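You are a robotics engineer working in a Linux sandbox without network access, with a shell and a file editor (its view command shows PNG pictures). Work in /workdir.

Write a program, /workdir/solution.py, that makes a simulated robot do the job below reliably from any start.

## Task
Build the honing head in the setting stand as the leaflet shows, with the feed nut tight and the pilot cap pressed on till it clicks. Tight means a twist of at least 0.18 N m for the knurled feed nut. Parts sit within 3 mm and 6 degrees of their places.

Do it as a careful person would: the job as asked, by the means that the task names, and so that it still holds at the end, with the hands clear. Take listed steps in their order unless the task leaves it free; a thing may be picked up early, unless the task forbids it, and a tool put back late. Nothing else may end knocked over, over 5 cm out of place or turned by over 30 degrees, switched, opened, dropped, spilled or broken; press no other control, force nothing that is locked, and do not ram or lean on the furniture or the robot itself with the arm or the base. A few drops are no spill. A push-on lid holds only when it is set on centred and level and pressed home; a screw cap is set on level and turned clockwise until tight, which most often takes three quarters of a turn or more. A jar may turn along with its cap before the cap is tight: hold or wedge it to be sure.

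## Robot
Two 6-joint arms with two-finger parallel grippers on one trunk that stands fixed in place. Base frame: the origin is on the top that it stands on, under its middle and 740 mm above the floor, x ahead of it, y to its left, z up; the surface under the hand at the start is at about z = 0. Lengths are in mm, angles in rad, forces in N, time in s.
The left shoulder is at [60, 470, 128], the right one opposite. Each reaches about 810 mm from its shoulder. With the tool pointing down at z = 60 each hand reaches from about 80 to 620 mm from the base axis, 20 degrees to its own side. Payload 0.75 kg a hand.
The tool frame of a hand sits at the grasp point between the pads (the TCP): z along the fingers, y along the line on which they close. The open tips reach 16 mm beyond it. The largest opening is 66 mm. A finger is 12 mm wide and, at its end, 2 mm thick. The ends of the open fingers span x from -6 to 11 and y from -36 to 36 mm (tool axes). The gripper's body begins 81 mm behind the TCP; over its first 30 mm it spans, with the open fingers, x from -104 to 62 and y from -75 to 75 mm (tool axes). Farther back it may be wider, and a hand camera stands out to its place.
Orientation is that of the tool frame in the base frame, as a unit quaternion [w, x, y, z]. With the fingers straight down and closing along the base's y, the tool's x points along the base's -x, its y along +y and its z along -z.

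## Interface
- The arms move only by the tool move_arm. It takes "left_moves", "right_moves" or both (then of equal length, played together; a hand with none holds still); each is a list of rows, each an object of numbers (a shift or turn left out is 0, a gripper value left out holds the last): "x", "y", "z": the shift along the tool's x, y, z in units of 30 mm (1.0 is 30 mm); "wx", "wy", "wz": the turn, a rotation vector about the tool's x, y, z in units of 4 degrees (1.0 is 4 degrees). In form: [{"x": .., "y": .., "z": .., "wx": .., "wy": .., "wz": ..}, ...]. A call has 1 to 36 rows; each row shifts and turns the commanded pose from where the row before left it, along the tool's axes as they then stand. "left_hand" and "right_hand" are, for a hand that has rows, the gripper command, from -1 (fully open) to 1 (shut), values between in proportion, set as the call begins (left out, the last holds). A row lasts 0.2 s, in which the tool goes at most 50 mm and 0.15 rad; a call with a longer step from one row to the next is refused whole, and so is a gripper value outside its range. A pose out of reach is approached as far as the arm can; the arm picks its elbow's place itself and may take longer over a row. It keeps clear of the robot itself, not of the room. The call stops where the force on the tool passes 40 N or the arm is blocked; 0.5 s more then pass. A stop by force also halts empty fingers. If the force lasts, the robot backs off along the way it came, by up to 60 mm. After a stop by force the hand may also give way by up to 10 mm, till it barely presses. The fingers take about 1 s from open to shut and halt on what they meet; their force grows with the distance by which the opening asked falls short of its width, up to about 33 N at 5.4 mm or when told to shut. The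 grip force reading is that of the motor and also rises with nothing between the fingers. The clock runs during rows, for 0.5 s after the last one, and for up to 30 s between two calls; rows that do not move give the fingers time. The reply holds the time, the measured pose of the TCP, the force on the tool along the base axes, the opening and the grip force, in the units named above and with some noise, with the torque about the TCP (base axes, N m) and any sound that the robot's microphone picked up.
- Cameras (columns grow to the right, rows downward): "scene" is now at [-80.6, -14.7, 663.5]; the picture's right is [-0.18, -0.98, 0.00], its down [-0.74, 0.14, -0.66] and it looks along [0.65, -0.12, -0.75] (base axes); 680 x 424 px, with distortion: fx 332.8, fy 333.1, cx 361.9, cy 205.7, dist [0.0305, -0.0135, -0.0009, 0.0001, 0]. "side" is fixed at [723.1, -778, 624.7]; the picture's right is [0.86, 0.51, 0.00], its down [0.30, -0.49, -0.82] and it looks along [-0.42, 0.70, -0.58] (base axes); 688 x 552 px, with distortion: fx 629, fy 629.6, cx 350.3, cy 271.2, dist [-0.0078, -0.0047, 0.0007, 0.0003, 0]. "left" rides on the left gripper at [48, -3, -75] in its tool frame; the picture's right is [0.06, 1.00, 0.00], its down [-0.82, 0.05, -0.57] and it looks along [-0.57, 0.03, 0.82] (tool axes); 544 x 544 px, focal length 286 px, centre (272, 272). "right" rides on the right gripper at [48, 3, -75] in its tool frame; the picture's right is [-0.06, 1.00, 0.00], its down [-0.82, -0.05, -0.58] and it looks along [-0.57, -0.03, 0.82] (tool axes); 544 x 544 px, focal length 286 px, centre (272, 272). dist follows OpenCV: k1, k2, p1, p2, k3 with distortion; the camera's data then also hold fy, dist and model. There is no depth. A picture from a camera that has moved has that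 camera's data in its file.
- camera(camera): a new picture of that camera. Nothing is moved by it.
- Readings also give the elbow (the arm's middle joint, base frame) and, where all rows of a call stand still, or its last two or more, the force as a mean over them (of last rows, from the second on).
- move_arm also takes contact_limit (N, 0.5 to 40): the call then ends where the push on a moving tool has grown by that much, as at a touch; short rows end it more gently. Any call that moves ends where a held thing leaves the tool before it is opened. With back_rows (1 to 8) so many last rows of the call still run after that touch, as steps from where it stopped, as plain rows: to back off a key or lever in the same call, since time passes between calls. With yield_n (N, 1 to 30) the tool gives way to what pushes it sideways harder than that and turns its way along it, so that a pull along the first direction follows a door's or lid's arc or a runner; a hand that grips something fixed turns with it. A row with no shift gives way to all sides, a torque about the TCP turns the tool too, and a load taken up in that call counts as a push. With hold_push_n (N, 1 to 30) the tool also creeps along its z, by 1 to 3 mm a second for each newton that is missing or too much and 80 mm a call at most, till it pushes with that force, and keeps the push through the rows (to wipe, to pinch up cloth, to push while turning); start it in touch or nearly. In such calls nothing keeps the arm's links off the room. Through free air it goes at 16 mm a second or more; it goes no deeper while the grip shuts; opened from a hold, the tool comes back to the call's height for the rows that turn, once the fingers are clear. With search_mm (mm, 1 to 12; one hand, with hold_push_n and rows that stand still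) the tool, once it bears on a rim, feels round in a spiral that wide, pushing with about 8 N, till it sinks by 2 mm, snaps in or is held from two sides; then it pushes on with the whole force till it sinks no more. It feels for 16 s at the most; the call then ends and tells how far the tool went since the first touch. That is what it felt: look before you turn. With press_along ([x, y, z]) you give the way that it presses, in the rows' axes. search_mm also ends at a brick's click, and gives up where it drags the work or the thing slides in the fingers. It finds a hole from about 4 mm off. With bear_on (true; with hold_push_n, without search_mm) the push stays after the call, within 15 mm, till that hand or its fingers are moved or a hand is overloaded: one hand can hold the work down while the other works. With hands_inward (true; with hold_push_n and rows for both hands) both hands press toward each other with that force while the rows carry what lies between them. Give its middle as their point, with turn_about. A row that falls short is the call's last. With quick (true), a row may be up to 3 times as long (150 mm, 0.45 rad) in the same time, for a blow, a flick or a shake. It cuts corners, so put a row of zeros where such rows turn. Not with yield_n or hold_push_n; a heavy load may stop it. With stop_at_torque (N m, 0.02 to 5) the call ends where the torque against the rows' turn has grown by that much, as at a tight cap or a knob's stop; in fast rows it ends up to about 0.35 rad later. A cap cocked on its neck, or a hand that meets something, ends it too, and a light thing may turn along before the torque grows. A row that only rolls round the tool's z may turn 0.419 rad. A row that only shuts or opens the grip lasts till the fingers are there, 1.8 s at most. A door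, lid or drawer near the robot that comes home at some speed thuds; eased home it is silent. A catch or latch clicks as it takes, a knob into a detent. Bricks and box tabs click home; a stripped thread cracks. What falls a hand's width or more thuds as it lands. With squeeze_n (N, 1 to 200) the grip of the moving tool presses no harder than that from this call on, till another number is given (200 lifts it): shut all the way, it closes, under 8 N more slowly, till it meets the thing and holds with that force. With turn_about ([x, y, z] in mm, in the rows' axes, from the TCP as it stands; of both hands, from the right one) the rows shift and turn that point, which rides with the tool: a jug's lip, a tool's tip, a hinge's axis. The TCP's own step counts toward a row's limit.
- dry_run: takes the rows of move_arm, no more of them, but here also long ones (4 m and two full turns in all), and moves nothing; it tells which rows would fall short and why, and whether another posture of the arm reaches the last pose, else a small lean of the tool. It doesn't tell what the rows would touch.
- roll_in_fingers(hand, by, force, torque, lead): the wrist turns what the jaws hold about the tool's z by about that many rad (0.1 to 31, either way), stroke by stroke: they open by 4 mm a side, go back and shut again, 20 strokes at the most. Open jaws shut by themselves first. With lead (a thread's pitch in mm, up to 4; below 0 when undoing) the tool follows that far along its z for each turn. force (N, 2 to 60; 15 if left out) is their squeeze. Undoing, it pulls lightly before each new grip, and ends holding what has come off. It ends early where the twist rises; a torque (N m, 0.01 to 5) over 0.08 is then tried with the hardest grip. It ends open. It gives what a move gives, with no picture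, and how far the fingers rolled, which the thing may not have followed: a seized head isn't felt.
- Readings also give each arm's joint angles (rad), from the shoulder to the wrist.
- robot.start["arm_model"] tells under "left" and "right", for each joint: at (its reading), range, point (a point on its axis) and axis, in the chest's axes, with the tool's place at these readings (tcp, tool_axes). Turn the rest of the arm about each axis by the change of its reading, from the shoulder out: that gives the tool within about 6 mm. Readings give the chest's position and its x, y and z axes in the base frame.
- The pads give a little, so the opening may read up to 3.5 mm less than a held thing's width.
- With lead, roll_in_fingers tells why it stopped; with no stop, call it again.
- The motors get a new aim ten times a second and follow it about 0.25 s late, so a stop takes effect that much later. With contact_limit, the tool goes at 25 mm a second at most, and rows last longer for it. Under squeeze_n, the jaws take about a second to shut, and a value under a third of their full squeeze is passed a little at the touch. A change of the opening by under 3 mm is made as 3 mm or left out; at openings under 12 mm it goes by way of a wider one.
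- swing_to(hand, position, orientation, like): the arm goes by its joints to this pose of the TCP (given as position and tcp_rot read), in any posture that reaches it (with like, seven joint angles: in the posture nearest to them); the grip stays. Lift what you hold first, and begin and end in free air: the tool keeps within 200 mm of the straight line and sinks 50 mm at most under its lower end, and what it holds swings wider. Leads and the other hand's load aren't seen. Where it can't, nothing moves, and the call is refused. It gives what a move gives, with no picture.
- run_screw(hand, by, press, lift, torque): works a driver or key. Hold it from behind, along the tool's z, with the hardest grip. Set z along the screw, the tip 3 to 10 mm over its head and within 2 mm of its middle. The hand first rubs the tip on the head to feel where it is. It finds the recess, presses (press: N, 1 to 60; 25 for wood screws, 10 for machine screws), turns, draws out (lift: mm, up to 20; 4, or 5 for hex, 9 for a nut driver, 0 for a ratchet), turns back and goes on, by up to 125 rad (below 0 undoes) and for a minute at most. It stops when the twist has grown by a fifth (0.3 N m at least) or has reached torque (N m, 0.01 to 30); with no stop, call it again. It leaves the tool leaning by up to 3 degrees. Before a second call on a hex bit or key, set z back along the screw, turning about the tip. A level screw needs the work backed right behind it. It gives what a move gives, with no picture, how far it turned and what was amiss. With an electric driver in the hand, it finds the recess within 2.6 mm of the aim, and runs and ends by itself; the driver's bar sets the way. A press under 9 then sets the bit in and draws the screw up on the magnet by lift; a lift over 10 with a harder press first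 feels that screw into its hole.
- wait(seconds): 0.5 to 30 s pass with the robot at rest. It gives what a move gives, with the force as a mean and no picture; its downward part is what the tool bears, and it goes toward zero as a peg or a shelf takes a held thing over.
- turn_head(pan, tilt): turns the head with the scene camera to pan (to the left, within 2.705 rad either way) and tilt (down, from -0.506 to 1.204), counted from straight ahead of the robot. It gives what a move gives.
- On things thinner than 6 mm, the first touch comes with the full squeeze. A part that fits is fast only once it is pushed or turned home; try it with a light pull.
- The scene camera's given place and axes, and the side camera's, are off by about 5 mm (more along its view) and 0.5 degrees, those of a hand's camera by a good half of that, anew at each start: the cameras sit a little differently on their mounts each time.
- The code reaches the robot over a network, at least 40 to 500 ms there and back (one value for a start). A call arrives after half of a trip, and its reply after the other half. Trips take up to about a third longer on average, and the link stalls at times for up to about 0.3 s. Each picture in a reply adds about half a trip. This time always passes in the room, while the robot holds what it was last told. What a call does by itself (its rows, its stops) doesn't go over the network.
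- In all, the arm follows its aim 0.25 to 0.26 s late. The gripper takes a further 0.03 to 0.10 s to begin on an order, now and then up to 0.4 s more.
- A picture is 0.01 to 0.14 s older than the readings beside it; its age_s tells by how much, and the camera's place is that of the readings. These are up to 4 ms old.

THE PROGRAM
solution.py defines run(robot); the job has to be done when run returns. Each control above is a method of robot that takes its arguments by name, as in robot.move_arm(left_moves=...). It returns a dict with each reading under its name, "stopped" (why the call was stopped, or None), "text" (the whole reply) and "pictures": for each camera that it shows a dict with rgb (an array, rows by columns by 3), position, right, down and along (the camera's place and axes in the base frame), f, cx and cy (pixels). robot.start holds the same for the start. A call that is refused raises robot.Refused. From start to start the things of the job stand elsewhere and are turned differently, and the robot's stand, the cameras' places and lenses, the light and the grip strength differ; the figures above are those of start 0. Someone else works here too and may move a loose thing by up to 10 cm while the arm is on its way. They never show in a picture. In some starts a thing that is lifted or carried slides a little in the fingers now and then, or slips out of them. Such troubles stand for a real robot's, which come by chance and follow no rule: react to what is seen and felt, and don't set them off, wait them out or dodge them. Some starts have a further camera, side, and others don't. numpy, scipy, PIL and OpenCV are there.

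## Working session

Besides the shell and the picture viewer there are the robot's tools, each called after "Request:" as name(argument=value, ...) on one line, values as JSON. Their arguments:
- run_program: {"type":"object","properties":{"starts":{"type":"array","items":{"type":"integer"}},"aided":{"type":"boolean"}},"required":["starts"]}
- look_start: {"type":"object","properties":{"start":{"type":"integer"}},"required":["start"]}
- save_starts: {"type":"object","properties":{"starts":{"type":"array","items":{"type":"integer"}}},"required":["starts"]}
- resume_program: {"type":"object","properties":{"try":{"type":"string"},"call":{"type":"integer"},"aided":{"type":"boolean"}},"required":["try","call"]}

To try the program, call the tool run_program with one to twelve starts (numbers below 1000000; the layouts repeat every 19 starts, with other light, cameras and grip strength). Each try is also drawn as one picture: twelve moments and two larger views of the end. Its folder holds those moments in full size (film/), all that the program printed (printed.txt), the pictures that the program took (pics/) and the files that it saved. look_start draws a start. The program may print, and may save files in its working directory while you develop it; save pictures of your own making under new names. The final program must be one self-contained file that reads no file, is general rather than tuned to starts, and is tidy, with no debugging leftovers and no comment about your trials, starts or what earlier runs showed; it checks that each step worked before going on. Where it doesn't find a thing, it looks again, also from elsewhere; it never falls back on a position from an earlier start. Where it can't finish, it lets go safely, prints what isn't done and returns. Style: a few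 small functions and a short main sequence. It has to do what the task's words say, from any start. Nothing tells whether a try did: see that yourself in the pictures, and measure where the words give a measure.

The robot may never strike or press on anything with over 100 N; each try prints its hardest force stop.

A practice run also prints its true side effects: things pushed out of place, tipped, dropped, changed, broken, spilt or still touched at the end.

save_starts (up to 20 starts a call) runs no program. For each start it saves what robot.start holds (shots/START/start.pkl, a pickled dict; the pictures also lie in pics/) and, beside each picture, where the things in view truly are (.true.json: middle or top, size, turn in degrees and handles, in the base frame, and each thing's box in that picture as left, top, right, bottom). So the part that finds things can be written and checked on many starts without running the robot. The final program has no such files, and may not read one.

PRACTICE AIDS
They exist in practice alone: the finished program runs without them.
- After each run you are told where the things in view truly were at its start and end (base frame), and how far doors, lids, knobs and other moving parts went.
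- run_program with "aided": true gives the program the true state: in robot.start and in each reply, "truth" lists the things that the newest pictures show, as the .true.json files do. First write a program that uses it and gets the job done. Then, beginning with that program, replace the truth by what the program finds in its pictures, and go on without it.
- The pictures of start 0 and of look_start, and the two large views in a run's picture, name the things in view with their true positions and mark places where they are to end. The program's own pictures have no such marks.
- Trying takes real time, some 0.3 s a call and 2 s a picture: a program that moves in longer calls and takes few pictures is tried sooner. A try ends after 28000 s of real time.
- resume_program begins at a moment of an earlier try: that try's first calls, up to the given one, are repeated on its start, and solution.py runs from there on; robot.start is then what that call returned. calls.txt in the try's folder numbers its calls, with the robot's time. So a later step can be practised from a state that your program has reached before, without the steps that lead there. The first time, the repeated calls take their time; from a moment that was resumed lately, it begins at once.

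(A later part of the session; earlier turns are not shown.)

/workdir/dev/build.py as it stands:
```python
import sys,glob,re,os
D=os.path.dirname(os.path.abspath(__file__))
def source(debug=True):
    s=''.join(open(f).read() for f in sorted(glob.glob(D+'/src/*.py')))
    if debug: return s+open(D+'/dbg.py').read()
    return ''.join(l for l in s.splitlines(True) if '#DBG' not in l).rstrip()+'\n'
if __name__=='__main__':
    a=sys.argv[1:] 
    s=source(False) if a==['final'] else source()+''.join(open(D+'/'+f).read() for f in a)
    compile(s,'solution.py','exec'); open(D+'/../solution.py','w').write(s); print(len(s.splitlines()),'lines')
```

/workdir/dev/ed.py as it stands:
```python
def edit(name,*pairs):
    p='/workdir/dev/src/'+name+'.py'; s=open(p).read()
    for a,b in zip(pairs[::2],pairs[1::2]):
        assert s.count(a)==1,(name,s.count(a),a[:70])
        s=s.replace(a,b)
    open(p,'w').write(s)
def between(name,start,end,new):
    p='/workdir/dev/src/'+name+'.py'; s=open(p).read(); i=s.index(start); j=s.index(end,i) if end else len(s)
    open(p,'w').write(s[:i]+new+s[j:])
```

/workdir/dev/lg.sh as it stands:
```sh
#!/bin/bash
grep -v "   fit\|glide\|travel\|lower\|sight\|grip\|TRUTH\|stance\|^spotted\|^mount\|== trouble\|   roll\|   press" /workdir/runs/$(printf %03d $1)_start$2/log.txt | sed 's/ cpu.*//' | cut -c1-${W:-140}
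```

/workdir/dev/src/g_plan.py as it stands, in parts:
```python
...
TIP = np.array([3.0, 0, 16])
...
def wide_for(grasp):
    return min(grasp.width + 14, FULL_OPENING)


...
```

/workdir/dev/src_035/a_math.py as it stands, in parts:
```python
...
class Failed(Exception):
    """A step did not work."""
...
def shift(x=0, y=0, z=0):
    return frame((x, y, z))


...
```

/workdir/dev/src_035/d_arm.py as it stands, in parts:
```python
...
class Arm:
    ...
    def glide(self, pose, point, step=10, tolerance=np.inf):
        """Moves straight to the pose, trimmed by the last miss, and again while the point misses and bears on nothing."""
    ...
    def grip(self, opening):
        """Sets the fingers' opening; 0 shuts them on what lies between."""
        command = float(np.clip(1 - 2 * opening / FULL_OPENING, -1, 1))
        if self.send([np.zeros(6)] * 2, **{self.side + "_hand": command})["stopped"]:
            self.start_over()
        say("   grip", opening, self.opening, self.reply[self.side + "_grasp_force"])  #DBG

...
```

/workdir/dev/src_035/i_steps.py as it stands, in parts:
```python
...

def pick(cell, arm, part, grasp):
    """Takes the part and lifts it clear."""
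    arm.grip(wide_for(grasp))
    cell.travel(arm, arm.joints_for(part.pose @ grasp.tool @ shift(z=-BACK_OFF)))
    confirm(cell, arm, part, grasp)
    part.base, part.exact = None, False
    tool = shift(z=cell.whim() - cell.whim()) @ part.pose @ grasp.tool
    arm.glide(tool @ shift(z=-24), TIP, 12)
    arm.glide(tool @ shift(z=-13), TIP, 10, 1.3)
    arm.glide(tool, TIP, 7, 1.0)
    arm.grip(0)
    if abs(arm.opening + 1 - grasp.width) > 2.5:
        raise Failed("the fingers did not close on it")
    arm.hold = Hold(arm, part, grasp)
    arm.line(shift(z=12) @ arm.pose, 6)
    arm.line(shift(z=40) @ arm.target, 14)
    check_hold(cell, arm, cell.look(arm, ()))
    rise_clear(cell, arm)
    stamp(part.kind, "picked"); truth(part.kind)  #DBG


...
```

Request:
run_program(starts=[172,173,174,175,176,177,179,180,181,182,185,188], aided=true)

```text
start 172: the program ran to its end; ended at 896 s after 524 calls; force stops 0; side effects: none; picture: runs/036_start172/film.png
truly, at the start (base frame, mm): head body middle [193.0, 107.0, 78.0], turned 30.0 degrees; honing stone middle [240.0, 215.0, 37.0], turned -180.0 degrees; honing stone middle [240.0, 165.0, 37.0], turned -180.0 degrees; honing stone middle [240.0, 115.0, 37.0], turned -180.0 degrees; honing stone middle [240.0, 65.0, 37.0], turned -180.0 degrees; expander cone middle [235.0, -248.0, 25.0], turned 168.0 degrees; retaining cup middle [204.0, -517.0, 8.0], turned -85.0 degrees; feed spring middle [443.0, -166.0, 9.0], turned -167.0 degrees; thrust washer middle [350.0, -400.0, 21.0], turned -90.0 degrees; knurled feed nut middle [380.0, -30.0, 7.0], turned 164.0 degrees; pilot cap middle [308.0, -214.0, 9.0], turned -18.0 degrees; leaflet middle [584.0, -62.0, 133.0], turned -88.0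 degrees
truly, at the end (base frame, mm): head body middle [270.0, -100.0, 94.0], turned -3.0 degrees; honing stone middle [288.0, -100.0, 79.0], turned -3.0 degrees; honing stone middle [269.0, -117.0, 79.0], turned -93.0 degrees; honing stone middle [271.0, -82.0, 79.0], turned 87.0 degrees; honing stone middle [252.0, -99.0, 79.0], turned 177.0 degrees; expander cone middle [270.0, -100.0, 95.0], turned 164.0 degrees; retaining cup middle [270.0, -101.0, 108.0], turned -27.0 degrees; feed spring middle [269.0, -100.0, 129.0], turned -155.0 degrees; thrust washer middle [270.0, -100.0, 141.0], turned -45.0 degrees; knurled feed nut middle [270.0, -100.0, 151.0], turned 125.0 degrees; pilot cap middle [270.0, -100.0, 172.0], turned -4.0 degrees
done

start 173: the program ran to its end; ended at 818 s after 683 calls; force stops 0; side effects: none; picture: runs/036_start173/film.png
truly, at the start (base frame, mm): head body middle [126.0, 300.0, 78.0], turned -11.0 degrees; honing stone middle [190.0, 265.0, 37.0], turned -180.0 degrees; honing stone middle [190.0, 215.0, 37.0], turned -180.0 degrees; honing stone middle [190.0, 165.0, 37.0], turned -180.0 degrees; honing stone middle [190.0, 115.0, 37.0], turned -180.0 degrees; expander cone middle [78.0, -70.0, 25.0], turned -31.0 degrees; retaining cup middle [188.0, -344.0, 8.0], turned -163.0 degrees; feed spring middle [225.0, -166.0, 9.0], turned 53.0 degrees; thrust washer middle [300.0, -350.0, 21.0], turned -90.0 degrees; knurled feed nut middle [357.0, -281.0, 7.0], turned -20.0 degrees; pilot cap middle [4.0, -237.0, 9.0], turned 8.0 degrees; leaflet middle [528.0, -55.0, 133.0], turned -85.0 degrees
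truly, at the end (base frame, mm): head body middle [220.0, -50.0, 94.0], turned 87.0 degrees; honing stone middle [237.0, -51.0, 79.0], turned -3.0 degrees; honing stone middle [220.0, -67.0, 79.0], turned -93.0 degrees; honing stone middle [221.0, -32.0, 79.0], turned 87.0 degrees; honing stone middle [202.0, -49.0, 79.0], turned 177.0 degrees; expander cone middle [220.0, -50.0, 95.0], turned 26.0 degrees; retaining cup middle [221.0, -51.0, 108.0], turned -165.0 degrees; thrust washer middle [220.0, -50.0, 141.0], turned -63.0 degrees; knurled feed nut middle [220.0, -50.0, 151.0], turned -4.0 degrees; pilot cap middle [220.0, -50.0, 173.0], turned -36.0 degrees
done

start 174: the program ran to its end; ended at 845 s after 516 calls; force stops 0; side effects: none; picture: runs/036_start174/film.png
truly, at the start (base frame, mm): head body middle [315.0, 79.0, 78.0], turned -14.0 degrees; honing stone middle [240.0, 165.0, 37.0], turned 180.0 degrees; honing stone middle [240.0, 115.0, 37.0], turned 180.0 degrees; honing stone middle [240.0, 65.0, 37.0], turned 180.0 degrees; honing stone middle [240.0, 15.0, 37.0], turned 180.0 degrees; expander cone middle [198.0, -90.0, 25.0], turned 9.0 degrees; retaining cup middle [309.0, -52.0, 8.0], turned 174.0 degrees; feed spring middle [185.0, -411.0, 9.0], turned 163.0 degrees; thrust washer middle [350.0, -450.0, 21.0], turned -90.0 degrees; knurled feed nut middle [192.0, -148.0, 7.0], turned 176.0 degrees; pilot cap middle [285.0, -461.0, 9.0], turned 17.0 degrees; leaflet middle [554.0, -249.0, 133.0], turned -91.0 degrees
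truly, at the end (base frame, mm): head body middle [270.0, -150.0, 94.0], turned -3.0 degrees; honing stone middle [269.0, -168.0, 79.0], turned -93.0 degrees; honing stone middle [271.0, -132.0, 79.0], turned 87.0 degrees; honing stone middle [252.0, -149.0, 79.0], turned 177.0 degrees; honing stone middle [288.0, -151.0, 79.0], turned -3.0 degrees; expander cone middle [270.0, -150.0, 95.0], turned -11.0 degrees; retaining cup middle [270.0, -150.0, 108.0], turned 156.0 degrees; feed spring middle [270.0, -150.0, 129.0], turned -172.0 degrees; thrust washer middle [270.0, -150.0, 141.0], turned -37.0 degrees; knurled feed nut middle [270.0, -150.0, 151.0], turned 72.0 degrees; pilot cap middle [270.0, -150.0, 173.0], turned 75.0 degrees; leaflet middle [554.0, -249.0, 133.0], turned -91.0 degrees
done

start 175: the program ran to its end; ended at 932 s after 580 calls; force stops 0; side effects: none; picture: runs/036_start175/film.png
truly, at the start (base frame, mm): head body middle [96.0, -14.0, 78.0], turned -129.0 degrees; honing stone middle [190.0, 265.0, 37.0], turned 180.0 degrees; honing stone middle [190.0, 215.0, 37.0], turned 180.0 degrees; honing stone middle [190.0, 165.0, 37.0], turned 180.0 degrees; honing stone middle [190.0, 115.0, 37.0], turned 180.0 degrees; expander cone middle [49.0, -351.0, 25.0], turned -1.0 degrees; retaining cup middle [292.0, 27.0, 8.0], turned -114.0 degrees; feed spring middle [161.0, -79.0, 9.0], turned 65.0 degrees; thrust washer middle [300.0, -350.0, 21.0], turned -90.0 degrees; knurled feed nut middle [233.0, -373.0, 7.0], turned 135.0 degrees; pilot cap middle [154.0, -150.0, 9.0], turned 46.0 degrees; leaflet middle [483.0, -57.0, 133.0], turned -87.0 degrees
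truly, at the end (base frame, mm): head body middle [220.0, -50.0, 94.0], turned 87.0 degrees; honing stone middle [219.0, -67.0, 79.0], turned -93.0 degrees; honing stone middle [238.0, -51.0, 79.0], turned -2.0 degrees; honing stone middle [202.0, -49.0, 79.0], turned 177.0 degrees; honing stone middle [221.0, -32.0, 79.0], turned 87.0 degrees; expander cone middle [220.0, -50.0, 95.0], turned 55.0 degrees; retaining cup middle [221.0, -51.0, 108.0], turned -116.0 degrees; feed spring middle [219.0, -50.0, 129.0], turned -12.0 degrees; thrust washer middle [220.0, -50.0, 141.0], turned -50.0 degrees; knurled feed nut middle [220.0, -50.0, 151.0], turned 161.0 degrees; pilot cap middle [220.0, -50.0, 172.0], turned 31.0 degrees
done

start 176: the program ran to its end; ended at 826 s after 503 calls; force stops 0; side effects: none; picture: runs/036_start176/film.png
truly, at the start (base frame, mm): head body middle [307.0, -78.0, 78.0], turned -124.0 degrees; honing stone middle [190.0, 265.0, 37.0], turned -180.0 degrees; honing stone middle [190.0, 215.0, 37.0], turned -180.0 degrees; honing stone middle [190.0, 165.0, 37.0], turned -180.0 degrees; honing stone middle [190.0, 115.0, 37.0], turned -180.0 degrees; expander cone middle [366.0, -74.0, 25.0], turned 166.0 degrees; retaining cup middle [101.0, -150.0, 8.0], turned 19.0 degrees; feed spring middle [364.0, -35.0, 9.0], turned 174.0 degrees; thrust washer middle [301.0, -290.0, 16.0], turned -90.0 degrees; knurled feed nut middle [41.0, -217.0, 7.0], turned -67.0 degrees; pilot cap middle [372.0, -196.0, 9.0], turned -164.0 degrees; leaflet middle [539.0, -82.0, 133.0], turned -95.0 degrees
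truly, at the end (base frame, mm): head body middle [220.0, -50.0, 94.0], turned -93.0 degrees; honing stone middle [219.0, -68.0, 79.0], turned -93.0 degrees; honing stone middle [238.0, -51.0, 79.0], turned -3.0 degrees; honing stone middle [221.0, -33.0, 79.0], turned 87.0 degrees; honing stone middle [203.0, -49.0, 79.0], turned 177.0 degrees; expander cone middle [220.0, -50.0, 95.0], turned 179.0 degrees; retaining cup middle [220.0, -51.0, 108.0], turned -14.0 degrees; feed spring middle [220.0, -51.0, 129.0], turned -174.0 degrees; thrust washer middle [220.0, -51.0, 141.0], turned -29.0 degrees; knurled feed nut middle [220.0, -50.0, 151.0], turned -138.0 degrees; pilot cap middle [220.0, -50.0, 172.0], turned -134.0 degrees
done

start 177: the program ran to its end; ended at 984 s after 539 calls; force stops 0; side effects: none; picture: runs/036_start177/film.png
truly, at the start (base frame, mm): head body middle [200.0, 168.0, 78.0], turned 166.0 degrees; honing stone middle [290.0, 215.0, 37.0], turned -180.0 degrees; honing stone middle [290.0, 165.0, 37.0], turned -180.0 degrees; honing stone middle [290.0, 115.0, 37.0], turned -180.0 degrees; honing stone middle [290.0, 65.0, 37.0], turned -180.0 degrees; expander cone middle [361.0, -22.0, 25.0], turned 8.0 degrees; retaining cup middle [326.0, -194.0, 8.0], turned 35.0 degrees; feed spring middle [469.0, -240.0, 9.0], turned -51.0 degrees; thrust washer middle [400.0, -400.0, 21.0], turned -90.0 degrees; knurled feed nut middle [256.0, -269.0, 7.0], turned -27.0 degrees; pilot cap middle [349.0, -487.0, 9.0], turned 98.0 degrees; leaflet middle [639.0, 19.0, 133.0], turned -96.0 degrees
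truly, at the end (base frame, mm): head body middle [320.0, -100.0, 94.0], turned 177.0 degrees; honing stone middle [319.0, -117.0, 79.0], turned -93.0 degrees; honing stone middle [303.0, -99.0, 79.0], turned 177.0 degrees; honing stone middle [321.0, -83.0, 79.0], turned 87.0 degrees; honing stone middle [337.0, -101.0, 79.0], turned -3.0 degrees; expander cone middle [320.0, -100.0, 95.0], turned 7.0 degrees; retaining cup middle [320.0, -100.0, 108.0], turned -42.0 degrees; feed spring middle [321.0, -100.0, 129.0], turned -40.0 degrees; thrust washer middle [321.0, -99.0, 141.0], turned -46.0 degrees; knurled feed nut middle [320.0, -100.0, 151.0], turned -34.0 degrees; pilot cap middle [320.0, -100.0, 172.0], turned 160.0 degrees
done

start 179: the program ran to its end; ended at 795 s after 493 calls; force stops 0; side effects: none; picture: runs/036_start179/film.png
truly, at the start (base frame, mm): head body middle [131.0, 72.0, 78.0], turned 38.0 degrees; honing stone middle [190.0, 265.0, 37.0], turned -180.0 degrees; honing stone middle [190.0, 215.0, 37.0], turned -180.0 degrees; honing stone middle [190.0, 165.0, 37.0], turned -180.0 degrees; honing stone middle [190.0, 115.0, 37.0], turned -180.0 degrees; expander cone middle [292.0, -113.0, 25.0], turned -63.0 degrees; retaining cup middle [89.0, -117.0, 8.0], turned 64.0 degrees; feed spring middle [78.0, -188.0, 9.0], turned 51.0 degrees; thrust washer middle [300.0, -350.0, 21.0], turned -90.0 degrees; knurled feed nut middle [-11.0, -86.0, 7.0], turned 140.0 degrees; pilot cap middle [381.0, -220.0, 9.0], turned 58.0 degrees; leaflet middle [537.0, 3.0, 133.0], turned -97.0 degrees
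truly, at the end (base frame, mm): head body middle [220.0, -50.0, 94.0], turned -93.0 degrees; honing stone middle [219.0, -67.0, 79.0], turned -92.0 degrees; honing stone middle [237.0, -51.0, 79.0], turned -3.0 degrees; honing stone middle [202.0, -49.0, 79.0], turned 176.0 degrees; honing stone middle [221.0, -32.0, 79.0], turned 87.0 degrees; expander cone middle [220.0, -50.0, 95.0], turned -37.0 degrees; retaining cup middle [219.0, -50.0, 108.0], turned 17.0 degrees; feed spring middle [220.0, -50.0, 129.0], turned 31.0 degrees; thrust washer middle [220.0, -50.0, 141.0], turned -51.0 degrees; knurled feed nut middle [220.0, -50.0, 151.0], turned -96.0 degrees; pilot cap middle [220.0, -50.0, 172.0], turned 87.0 degrees
done

start 180: the program ran to its end; ended at 914 s after 552 calls; force stops 0; side effects: none; picture: runs/036_start180/film.png
truly, at the start (base frame, mm): head body middle [278.0, -75.0, 78.0], turned -53.0 degrees; honing stone middle [340.0, 215.0, 37.0], turned -180.0 degrees; honing stone middle [340.0, 165.0, 37.0], turned -180.0 degrees; honing stone middle [340.0, 115.0, 37.0], turned -180.0 degrees; honing stone middle [340.0, 65.0, 37.0], turned -180.0 degrees; expander cone middle [336.0, -444.0, 25.0], turned 16.0 degrees; retaining cup middle [452.0, -70.0, 8.0], turned 14.0 degrees; feed spring middle [288.0, -148.0, 9.0], turned -79.0 degrees; thrust washer middle [450.0, -400.0, 21.0], turned -90.0 degrees; knurled feed nut middle [510.0, -255.0, 7.0], turned -22.0 degrees; pilot cap middle [280.0, -418.0, 9.0], turned 64.0 degrees; leaflet middle [666.0, -153.0, 133.0], turned -89.0 degrees
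truly, at the end (base frame, mm): head body middle [370.0, -100.0, 94.0], turned -3.0 degrees; honing stone middle [369.0, -117.0, 79.0], turned -93.0 degrees; honing stone middle [387.0, -101.0, 79.0], turned -3.0 degrees; honing stone middle [371.0, -82.0, 79.0], turned 87.0 degrees; honing stone middle [353.0, -99.0, 79.0], turned 177.0 degrees; expander cone middle [370.0, -100.0, 95.0], turned 56.0 degrees; retaining cup middle [370.0, -101.0, 108.0], turned 71.0 degrees; feed spring middle [370.0, -100.0, 129.0], turned -111.0 degrees; thrust washer middle [370.0, -100.0, 141.0], turned -62.0 degrees; knurled feed nut middle [370.0, -100.0, 151.0], turned -86.0 degrees; pilot cap middle [370.0, -100.0, 172.0], turned 95.0 degrees
setting in the nut: it is not where it was seen
done

start 181: the program ran to its end; ended at 1213 s after 716 calls; force stops 0; side effects: none; picture: runs/036_start181/film.png
truly, at the start (base frame, mm): head body middle [362.0, 154.0, 78.0], turned -11.0 degrees; honing stone middle [290.0, 215.0, 37.0], turned 180.0 degrees; honing stone middle [290.0, 165.0, 37.0], turned 180.0 degrees; honing stone middle [290.0, 115.0, 37.0], turned 180.0 degrees; honing stone middle [290.0, 65.0, 37.0], turned 180.0 degrees; expander cone middle [384.0, -285.0, 31.0], turned -96.0 degrees; retaining cup middle [124.0, -44.0, 8.0], turned -30.0 degrees; feed spring middle [413.0, -192.0, 9.0], turned -51.0 degrees; thrust washer middle [403.0, -368.0, 9.0], turned -95.0 degrees; knurled feed nut middle [491.0, -415.0, 7.0], turned 175.0 degrees; pilot cap middle [195.0, -304.0, 9.0], turned -159.0 degrees; leaflet middle [648.0, 8.0, 133.0], turned -90.0 degrees
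truly, at the end (base frame, mm): head body middle [320.0, -100.0, 94.0], turned -93.0 degrees; honing stone middle [319.0, -118.0, 79.0], turned -93.0 degrees; honing stone middle [321.0, -82.0, 79.0], turned 87.0 degrees; honing stone middle [337.0, -101.0, 79.0], turned -3.0 degrees; honing stone middle [302.0, -99.0, 79.0], turned 177.0 degrees; expander cone middle [320.0, -100.0, 95.0], turned -69.0 degrees; retaining cup middle [320.0, -101.0, 108.0], turned -48.0 degrees; feed spring middle [321.0, -100.0, 129.0], turned -40.0 degrees; thrust washer middle [320.0, -100.0, 141.0], turned -68.0 degrees; knurled feed nut middle [320.0, -100.0, 151.0], turned -166.0 degrees; pilot cap middle [320.0, -100.0, 172.0], turned -160.0 degrees
setting in the stone: stopped in row 10 (right hand): the held thing left the tool; the commanded pose is now the measured one
setting in the stone: the fingers did not close on it
setting in the stone: the fingers did not close on it
setting in the stone: the fingers did not close on it
setting in the stone: the fingers did not close on it
done

start 182: the program ran to its end; ended at 929 s after 519 calls; force stops 0; side effects: none; picture: runs/036_start182/film.png
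truly, at the start (base frame, mm): head body middle [76.0, -140.0, 78.0], turned 53.0 degrees; honing stone middle [190.0, 215.0, 37.0], turned 180.0 degrees; honing stone middle [190.0, 165.0, 37.0], turned 180.0 degrees; honing stone middle [190.0, 115.0, 37.0], turned 180.0 degrees; honing stone middle [190.0, 65.0, 37.0], turned 180.0 degrees; expander cone middle [188.0, -328.0, 25.0], turned 113.0 degrees; retaining cup middle [339.0, -28.0, 8.0], turned 131.0 degrees; feed spring middle [196.0, -170.0, 9.0], turned 79.0 degrees; thrust washer middle [300.0, -400.0, 21.0], turned -90.0 degrees; knurled feed nut middle [212.0, -255.0, 7.0], turned -83.0 degrees; pilot cap middle [150.0, -152.0, 9.0], turned -171.0 degrees; leaflet middle [531.0, -213.0, 133.0], turned -88.0 degrees
truly, at the end (base frame, mm): head body middle [220.0, -100.0, 94.0], turned 87.0 degrees; honing stone middle [219.0, -118.0, 79.0], turned -93.0 degrees; honing stone middle [202.0, -99.0, 79.0], turned 177.0 degrees; honing stone middle [220.0, -83.0, 79.0], turned 87.0 degrees; honing stone middle [238.0, -101.0, 79.0], turned -3.0 degrees; expander cone middle [220.0, -100.0, 95.0], turned 124.0 degrees; retaining cup middle [220.0, -101.0, 108.0], turned 110.0 degrees; feed spring middle [220.0, -100.0, 129.0], turned 59.0 degrees; knurled feed nut middle [220.0, -100.0, 151.0], turned -107.0 degrees; pilot cap middle [220.0, -100.0, 172.0], turned 69.0 degrees; leaflet middle [531.0, -213.0, 133.0], turned -88.0 degrees
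done

start 185: the program ran to its end; ended at 946 s after 561 calls; force stops 0; side effects: none; picture: runs/036_start185/film.png
truly, at the start (base frame, mm): head body middle [463.0, 124.0, 21.0], turned -93.0 degrees; honing stone middle [190.0, 265.0, 37.0], turned 180.0 degrees; honing stone middle [190.0, 215.0, 37.0], turned 180.0 degrees; honing stone middle [190.0, 165.0, 37.0], turned 180.0 degrees; honing stone middle [190.0, 115.0, 37.0], turned 180.0 degrees; expander cone middle [232.0, -229.0, 25.0], turned -3.0 degrees; retaining cup middle [300.0, -61.0, 8.0], turned -128.0 degrees; feed spring middle [209.0, -306.0, 9.0], turned -88.0 degrees; thrust washer middle [304.0, -255.0, 9.0], turned -85.0 degrees; knurled feed nut middle [368.0, -159.0, 7.0], turned -86.0 degrees; pilot cap middle [103.0, -309.0, 9.0], turned -147.0 degrees; leaflet middle [547.0, -130.0, 133.0], turned -88.0 degrees
truly, at the end (base frame, mm): head body middle [220.0, -50.0, 94.0], turned 87.0 degrees; honing stone middle [238.0, -51.0, 79.0], turned -3.0 degrees; honing stone middle [219.0, -67.0, 79.0], turned -93.0 degrees; honing stone middle [221.0, -32.0, 79.0], turned 87.0 degrees; honing stone middle [202.0, -49.0, 79.0], turned 177.0 degrees; expander cone middle [220.0, -50.0, 95.0], turned 10.0 degrees; retaining cup middle [220.0, -51.0, 108.0], turned -115.0 degrees; feed spring middle [220.0, -51.0, 129.0], turned -75.0 degrees; thrust washer middle [220.0, -50.0, 141.0], turned -58.0 degrees; knurled feed nut middle [220.0, -50.0, 151.0], turned -95.0 degrees; pilot cap middle [220.0, -50.0, 172.0], turned 169.0 degrees
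done

start 188: the program ran to its end; ended at 827 s after 733 calls; force stops 0; side effects: none; picture: runs/036_start188/film.png
truly, at the start (base frame, mm): head body middle [313.0, -173.0, 78.0], turned 67.0 degrees; honing stone middle [140.0, 215.0, 37.0], turned -180.0 degrees; honing stone middle [140.0, 165.0, 37.0], turned -180.0 degrees; honing stone middle [140.0, 115.0, 37.0], turned -180.0 degrees; honing stone middle [140.0, 65.0, 37.0], turned -180.0 degrees; expander cone middle [84.0, -5.0, 25.0], turned -100.0 degrees; retaining cup middle [154.0, -228.0, 8.0], turned 175.0 degrees; feed spring middle [197.0, -410.0, 9.0], turned -23.0 degrees; thrust washer middle [250.0, -400.0, 21.0], turned -90.0 degrees; knurled feed nut middle [37.0, -147.0, 7.0], turned 143.0 degrees; pilot cap middle [301.0, -358.0, 9.0], turned -7.0 degrees; leaflet middle [510.0, -129.0, 133.0], turned -92.0 degrees
truly, at the end (base frame, mm): head body middle [170.0, -100.0, 94.0], turned 87.0 degrees; honing stone middle [152.0, -99.0, 79.0], turned 177.0 degrees; honing stone middle [171.0, -82.0, 79.0], turned 87.0 degrees; honing stone middle [169.0, -118.0, 79.0], turned -93.0 degrees; honing stone middle [188.0, -101.0, 79.0], turned -3.0 degrees; expander cone middle [170.0, -100.0, 95.0], turned -28.0 degrees; retaining cup middle [170.0, -101.0, 108.0], turned -159.0 degrees; feed spring middle [170.0, -100.0, 129.0], turned 18.0 degrees; thrust washer middle [170.0, -100.0, 141.0], turned -33.0 degrees; knurled feed nut middle [170.0, -100.0, 151.0], turned 136.0 degrees; pilot cap middle [170.0, -100.0, 172.0], turned 38.0 degrees; leaflet middle [510.0, -129.0, 133.0], turned -92.0 degrees
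done
```

```bash
cd /workdir/dev; grep -v "   fit\|glide\|travel\|lower\|sight\|stance\|^spotted\|^mount\|== trouble\|   roll\|   press\|hindrance" ../runs/036_start181/log.txt | sed 's/ cpu.*//' | cut -c1-190 | awk '/left the tool/{f=1} f{print; n++} n>62{exit}'; for s in 173 182; do grep "TRUTH spring\|TRUTH washer" ../runs/036_start$s/log.txt | tail -1; done
```

```text
   >> 148 move_arm heard: thud | stopped in row 10 (right hand): the held thing left the tool; the commanded pose is now the measured one
== TROUBLE stopped in row 10 (right hand): the held thing left the tool; the commanded pose is now the measured one | call 148 t 260.60
   grip 26.80 26.80 0.00
   grip 0 0.00 25.80
   grip 10.00 10.00 0.00
measured spring 0.73 [ 410.08 -196.5     8.98] [-0. -0.  1.] None
   TRUTH spring [([413.0, -192.0, 9.0], -51.0, 0)]
measured cone 0.77 [ 379.21 -290.13   31.01] [-0.  0.  1.] None
   TRUTH cone [([384.0, -285.0, 31.0], -96.0, 0)]
measured washer 0.89 [ 397.9  -373.32    8.99] [0. 0. 1.] None
   TRUTH washer [([403.0, -368.0, 9.0], -95.0, 0)]
measured cap 0.78 [ 190.78 -305.46    9.  ] [-0.  0.  1.] None
   TRUTH cap [([195.0, -304.0, 9.0], -159.0, 0)]
measured stone 0.76 [ 383.32 -137.53   15.52] [-0.95 -0.02  0.32] None
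   TRUTH stone [([320.0, -118.0, 79.0], -90.0, 0), ([320.0, -82.0, 79.0], 90.0, 0), ([290.0, 115.0, 37.0], 180.0, 0), ([384.0, -132.0, 15.0], 0.0, 71)]
grasp stone right 9.20 [-0.32  0.03 -0.95] 7 to robot
   grip 21 20.80 0.00
   confirm 0.74 0.61
   TRUTH stone [([320.0, -118.0, 79.0], -90.0, 0), ([320.0, -82.0, 79.0], 90.0, 0), ([290.0, 115.0, 37.0], 180.0, 0), ([384.0, -132.0, 15.0], 0.0, 71)]
   grip 0 10.80 33.30
== TROUBLE the fingers did not close on it | call 184 t 362.70
   grip 36.80 36.80 0.10
   grip 20.80 20.80 0.00
   TRUTH nut [([491.0, -415.0, 7.0], 175.0, 0)]
measured stone 0.78 [ 383.85 -136.91   15.22] [ 0.95  0.02 -0.32] None
   TRUTH stone [([320.0, -118.0, 79.0], -90.0, 0), ([320.0, -82.0, 79.0], 90.0, 0), ([290.0, 115.0, 37.0], 180.0, 0), ([385.0, -132.0, 15.0], 0.0, 71)]
grasp stone right 8.47 [-0.32 -0.01 -0.95] 7 to robot
   grip 21 20.80 0.00
   confirm 0.75 0.65
   TRUTH stone [([320.0, -118.0, 79.0], -90.0, 0), ([320.0, -82.0, 79.0], 90.0, 0), ([290.0, 115.0, 37.0], 180.0, 0), ([385.0, -132.0, 15.0], 0.0, 71)]
   grip 0 10.80 33.30
== TROUBLE the fingers did not close on it | call 205 t 415.80
   grip 46.80 46.80 0.10
   grip 20.80 20.80 0.10
measured stone 0.81 [ 384.41 -137.78   15.72] [-0.94 -0.02  0.33] None
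   TRUTH stone [([320.0, -118.0, 79.0], -90.0, 0), ([320.0, -82.0, 79.0], 90.0, 0), ([290.0, 115.0, 37.0], 180.0, 0), ([385.0, -133.0, 15.0], 0.0, 72)]
grasp stone right 7.83 [-0.33 -0.01 -0.94] 7 to robot
   grip 21 20.80 0.00
   confirm 0.74 0.65
   TRUTH stone [([320.0, -118.0, 79.0], -90.0, 0), ([320.0, -82.0, 79.0], 90.0, 0), ([290.0, 115.0, 37.0], 180.0, 0), ([385.0, -133.0, 15.0], 0.0, 72)]
   grip 0 10.80 32.80
== TROUBLE the fingers did not close on it | call 223 t 460.50
   grip 56.80 56.80 0.00
   grip 20.80 20.80 0.10
measured stone 0.77 [ 384.73 -137.43   15.41] [ 0.95  0.02 -0.31] None
   TRUTH stone [([320.0, -118.0, 79.0], -90.0, 0), ([320.0, -82.0, 79.0], 90.0, 0), ([290.0, 115.0, 37.0], 180.0, 0), ([386.0, -133.0, 15.0], 0.0, 72)]
grasp stone right 7.72 [-0.31 -0.01 -0.95] 7 to robot
   grip 21 20.80 0.00
   confirm 0.73 0.62
   TRUTH stone [([320.0, -118.0, 79.0], -90.0, 0), ([320.0, -82.0, 79.0], 90.0, 0), ([290.0, 115.0, 37.0], 180.0, 0), ([386.0, -133.0, 15.0], 0.0, 72)]
   grip 0 6.00 33.10
== stone picked | call 243 t 507.00
   TRUTH stone [([320.0, -118.0, 79.0], -90.0, 0), ([320.0, -82.0, 79.0], 90.0, 0), ([290.0, 115.0, 37.0], 180.0, 0), ([384.0, -135.0, 68.0], 0.0, 72)]
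   TRUTH stone [([320.0, -118.0, 79.0], -90.0, 0), ([320.0, -82.0, 79.0], 90.0, 0), ([290.0, 115.0, 37.0], 180.0, 0), ([302.0, -246.0, 22.0], -83.0, 90)]
   grip 12.00 12.00 0.00
== again | call 258 t 526.50
   grip 66.80 65.60 0.10
   grip 22.00 22.00 0.10
measured stone 0.85 [ 302.8  -247.35    5.79] [-0. -1.  0.] None
   TRUTH stone [([320.0, -118.0, 79.0], -90.0, 0), ([320.0, -82.0, 79.0], 90.0, 0), ([290.0, 115.0, 37.0], 180.0, 0), ([305.0, -244.0, 6.0], 122.0, 90)]
grasp stone right 12.13 [ 0.01  0.74 -0.67] 7 to body
   grip 21 22.00 0.00
   confirm 0.75 0.55
   TRUTH washer [([220.0, -50.0, 141.0], -60.0, 0)]
   TRUTH washer [([220.0, -100.0, 141.0], -45.0, 0)]
```

```bash
cd /workdir/dev; python3 - <<'E'
from ed import *
edit('i_steps','''    arm.glide(tool, TIP, 7, 1.0)
    arm.grip(0)
    if abs(arm.opening + 1 - grasp.width) > 2.5:
        raise Failed("the fingers did not close on it")
''','''    close_on(arm, tool, grasp)
''')
edit('i_steps','''def pick(cell, arm, part, grasp):
''','''def close_on(arm, tool, grasp):
    """Shuts the fingers at this tool pose; if they meet a wider place on the part, again a little higher."""
    for rise in (0, 1.5, 3):
        arm.glide(shift(z=rise) @ tool, TIP, 7, 1.0)
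        arm.grip(0)
        if arm.opening < grasp.width + 1.5:
            break
        arm.grip(wide_for(grasp))
    if abs(arm.opening + 1 - grasp.width) > 2.5:
        raise Failed("the fingers did not close on it")


def pick(cell, arm, part, grasp):
''')
E
W=150 ./lg.sh 36 181 | grep -v hindrance | awk '/call 258/{f=1} f{print; n++} n>22{exit}'; cat x9.py; ls ../runs/036_start181/*.pkl | head -12; for s in 172 173 174 175 176 177 179 180 182 185 188; do echo -n "$s: "; grep -c BLOCKED ../runs/036_start$s/log.txt | tr '\n' ' '; grep "^tight" ../runs/036_start$s/log.txt | tr '\n' ' '; grep -c "heard: thud" ../runs/036_start$s/log.txt; done
```

```text
== again | call 258 t 526.50
measured stone 0.85 [ 302.8  -247.35    5.79] [-0. -1.  0.] None
grasp stone right 12.13 [ 0.01  0.74 -0.67] 7 to body
   confirm 0.75 0.55
== TROUBLE the fingers did not close on it | call 276 t 556.50
measured stone 0.81 [ 302.47 -247.39    5.81] [-0. -1.  0.] None
grasp stone right 12.48 [ 0.01  0.74 -0.67] 7 to body
   confirm 0.73 0.56
== stone picked | call 297 t 594.10
measured stone 0.75 [ 302.08 -103.93   79.03] [-0.   -0.01  1.  ] stand
== setting in the stone | call 315 t 618.30
measured stone 0.81 [291.93 110.93  36.81] [-0. -0.  1.] rack
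grasp stone left 1.03 [ 0.71 -0.01 -0.71] 11.80 to rack
   confirm 0.79 0.69
== stone picked | call 333 t 672.20
   SLIPPED [-0.55 -0.5  -4.78 -0.39  3.12  0.41] 0.61 0.70
measured stone 0.92 [292.69 161.61  36.6 ] [0.   0.05 1.  ] rack
== again | call 353 t 698.60
grasp stone right 2.41 [-0.    0.57 -0.82] 11.80 to body
   confirm 0.72 0.40
== stone picked | call 368 t 721.70
   SLIPPED [-0.16 -0.41 -0.19 -0.47  1.41  0.01] 0.84 0.85
measured stone 0.75 [ 336.86 -104.65   78.92] [-0. -0.  1.] stand

def run(robot):
    import glob
    # (checkpoint, first step, last step, retrying)
    CASES = [('031_start117/cp_359', 7, 9), ('031_start148/cp_265', 8, 9), ('031_start150/cp_455', 8, 9), ('031_start147/cp_025', 1, 2)]
    path, a, b = min(((glob.glob('/workdir/runs/' + p + '*')[0], a, b) for p, a, b in CASES),
                     key=lambda c: abs(pickle.load(open(c[0], 'rb'))['last']['time'] - robot.start['time']))
    robot = Spy(robot); cell = restore(robot, path)
    for t in cell.things.values():
        if t.pose[2, 3] == 5000: t.pose = NOWHERE
    if 'trouble' in path: free_hands(cell)
    for name, step in STEPS[a:b]:
        if not persist(cell, name, step): break
../runs/036_start181/cp_025_things.pkl
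../runs/036_start181/cp_060_body.pkl
../runs/036_start181/cp_093_stone.pkl
../runs/036_start181/cp_130_stone.pkl
../runs/036_start181/cp_148_trouble.pkl
../runs/036_start181/cp_184_trouble.pkl
../runs/036_start181/cp_205_trouble.pkl
../runs/036_start181/cp_223_trouble.pkl
../runs/036_start181/cp_258_again.pkl
../runs/036_start181/cp_276_trouble.pkl
../runs/036_start181/cp_315_stone.pkl
../runs/036_start181/cp_353_again.pkl
172: 0 tight True 128.09 0
173: 0 tight True 128.03 0
174: 0 tight True 128.16 0
175: 0 tight True 128.18 0
176: 0 tight True 128.13 0
177: 0 tight True 128.20 0
179: 0 tight True 128.13 0
180: 0 tight True 128.01 0
182: 0 tight True 128.16 0
185: 0 tight True 128.12 0
188: 0 tight True 128.15 0
```

```bash
cd /workdir/dev; sed -i "s|CASES = .*|CASES = [('036_start181/cp_148', 4, 5), ('035_start163/cp_200', 5, 6)]|" x9.py; python3 build.py x9.py; sed -n '148,150p' ../runs/036_start181/calls.txt | cut -c1-200; head -3 ../runs/036_start181/calls.txt | cut -c1-150
```

```text
2060 lines
148 260.6 s move_arm
149 261.8 s move_arm
150 262.8 s move_arm
1 1.0 s move_arm
2 2.8 s swing_to
3 2.9 s camera
```

Request:
resume_program(try="036_start181", call=148, aided=true)

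```text
start 181: the program ran to its end; ended at 443 s after 96 calls; force stops 0; side effects: none; picture: runs/037_start181/film.png
truly, at the start (base frame, mm): head body middle [362.0, 154.0, 78.0], turned -11.0 degrees; honing stone middle [290.0, 215.0, 37.0], turned 180.0 degrees; honing stone middle [290.0, 165.0, 37.0], turned 180.0 degrees; honing stone middle [290.0, 115.0, 37.0], turned 180.0 degrees; honing stone middle [290.0, 65.0, 37.0], turned 180.0 degrees; expander cone middle [384.0, -285.0, 31.0], turned -96.0 degrees; retaining cup middle [124.0, -44.0, 8.0], turned -30.0 degrees; feed spring middle [413.0, -192.0, 9.0], turned -51.0 degrees; thrust washer middle [403.0, -368.0, 9.0], turned -95.0 degrees; knurled feed nut middle [491.0, -415.0, 7.0], turned 175.0 degrees; pilot cap middle [195.0, -304.0, 9.0], turned -159.0 degrees; leaflet middle [648.0, 8.0, 133.0], turned -90.0 degrees
truly, at the end (base frame, mm): head body middle [320.0, -100.0, 94.0], turned -90.0 degrees; honing stone middle [320.0, -118.0, 79.0], turned -90.0 degrees; honing stone middle [320.0, -83.0, 79.0], turned 90.0 degrees; honing stone middle [290.0, 115.0, 37.0], turned 180.0 degrees; honing stone middle [302.0, -100.0, 79.0], turned -180.0 degrees; expander cone middle [384.0, -285.0, 31.0], turned -96.0 degrees; retaining cup middle [124.0, -44.0, 8.0], turned -30.0 degrees; feed spring middle [413.0, -192.0, 9.0], turned -51.0 degrees; thrust washer middle [403.0, -368.0, 9.0], turned -95.0 degrees; knurled feed nut middle [491.0, -415.0, 7.0], turned 175.0 degrees; pilot cap middle [195.0, -304.0, 9.0], turned -159.0 degrees; leaflet middle [648.0, 8.0, 133.0], turned -90.0 degrees
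```

```bash
cd /workdir/dev; grep -v "   fit\|travel\|lower\|sight\|stance\|^spotted\|^mount\|== trouble\|   roll\|   press\|hindrance\|TRUTH" ../runs/037_start181/log.txt | sed 's/ cpu.*//' | cut -c1-150 | head -70
```

```text
   grip 26.80 26.80 0.00
   grip 0 0.00 25.90
   grip 10.00 10.00 0.20
measured cap 0.81 [ 190.61 -305.96    9.  ] [-0. -0.  1.] None
measured spring 0.77 [ 410.2  -197.07    8.98] [-0. -0.  1.] None
measured cone 0.72 [ 379.44 -290.42   31.  ] [0. 0. 1.] None
measured washer 0.87 [ 396.82 -374.02    9.  ] [ 0. -0.  1.] None
measured stone 0.73 [ 383.15 -137.52   15.42] [ 0.95  0.01 -0.31] None
grasp stone right 8.33 [-0.62  0.03 -0.78] 7 to robot
   grip 21 20.80 0.00
   confirm 0.62 0.50
   glide [1.94 0.75 1.32] [12.1, 8.4, -1.1]
   glide [0.57 0.09 0.38] [11.7, 8.2, -1.8]
   glide [-0.12  0.22  0.4 ] [10.4, 7.8, -1.4]
   grip 0 6.00 33.10
== stone picked | call 189 t 359.40
   glide [-1.3  -0.26 -1.35] [-2.2, -2.5, 0.8]
   glide [-0.66  0.06 -2.06] [1.8, 2.3, 2.8]
   glide [-0.69 -0.8  -1.33] [-2.4, -3.6, 1.5]
   glide [ 0.24 -0.67 -0.13] [-1.6, -2.4, 1.4]
   glide [1.   0.62 1.86] [0.6, 1.0, 2.0]
   grip 12.00 12.00 0.10
== again | call 204 t 382.70
measured stone 0.72 [452.71 -97.53   5.8 ] [-0.5   0.86 -0.  ] None
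grasp stone right 11.91 [-0.36  0.65 -0.67] 7 to body
   grip 21 21.20 0.00
   confirm 0.76 0.53
   glide [-0.34  0.88 -1.36] [2.0, 0.5, 2.7]
   glide [ 0.85 -0.18 -0.76] [1.4, 0.1, 2.4]
   glide [ 0.03  0.36 -0.36] [2.4, 1.3, 2.8]
   grip 0 10.80 32.80
   grip 21 20.80 0.00
   glide [-0.23  0.28  1.4 ] [7.6, 2.7, -2.2]
   grip 0 5.60 32.80
== stone picked | call 224 t 415.60
   glide [ 0.48 -0.32 -0.21] [-1.1, 1.5, 1.6]
   glide [ 0.43 -0.8  -0.33] [0.3, 1.6, 3.1]
   glide [ 0.41 -0.86 -0.63] [-0.1, 1.8, 1.1]
   glide [ 0.41 -0.98 -0.73] [1.1, 0.6, 0.6]
   glide [ 0.55  0.04 -1.02] [1.1, 1.4, 1.6]
   glide [-0.27  0.55  0.13] [0.2, 1.3, 2.4]
   glide [0.06 0.49 0.52] [0.3, 0.0, 1.9]
   glide [-0.05 -0.37  1.37] [0.4, 1.1, 3.3]
   grip 11.60 12.00 0.10
measured stone 0.72 [ 301.81 -104.19   79.  ] [0. 0. 1.] stand
== setting in the stone | call 244 t 442.60
```

```bash
cd /workdir/dev; python3 build.py; cp -r src src_038
```

```text
2047 lines
```

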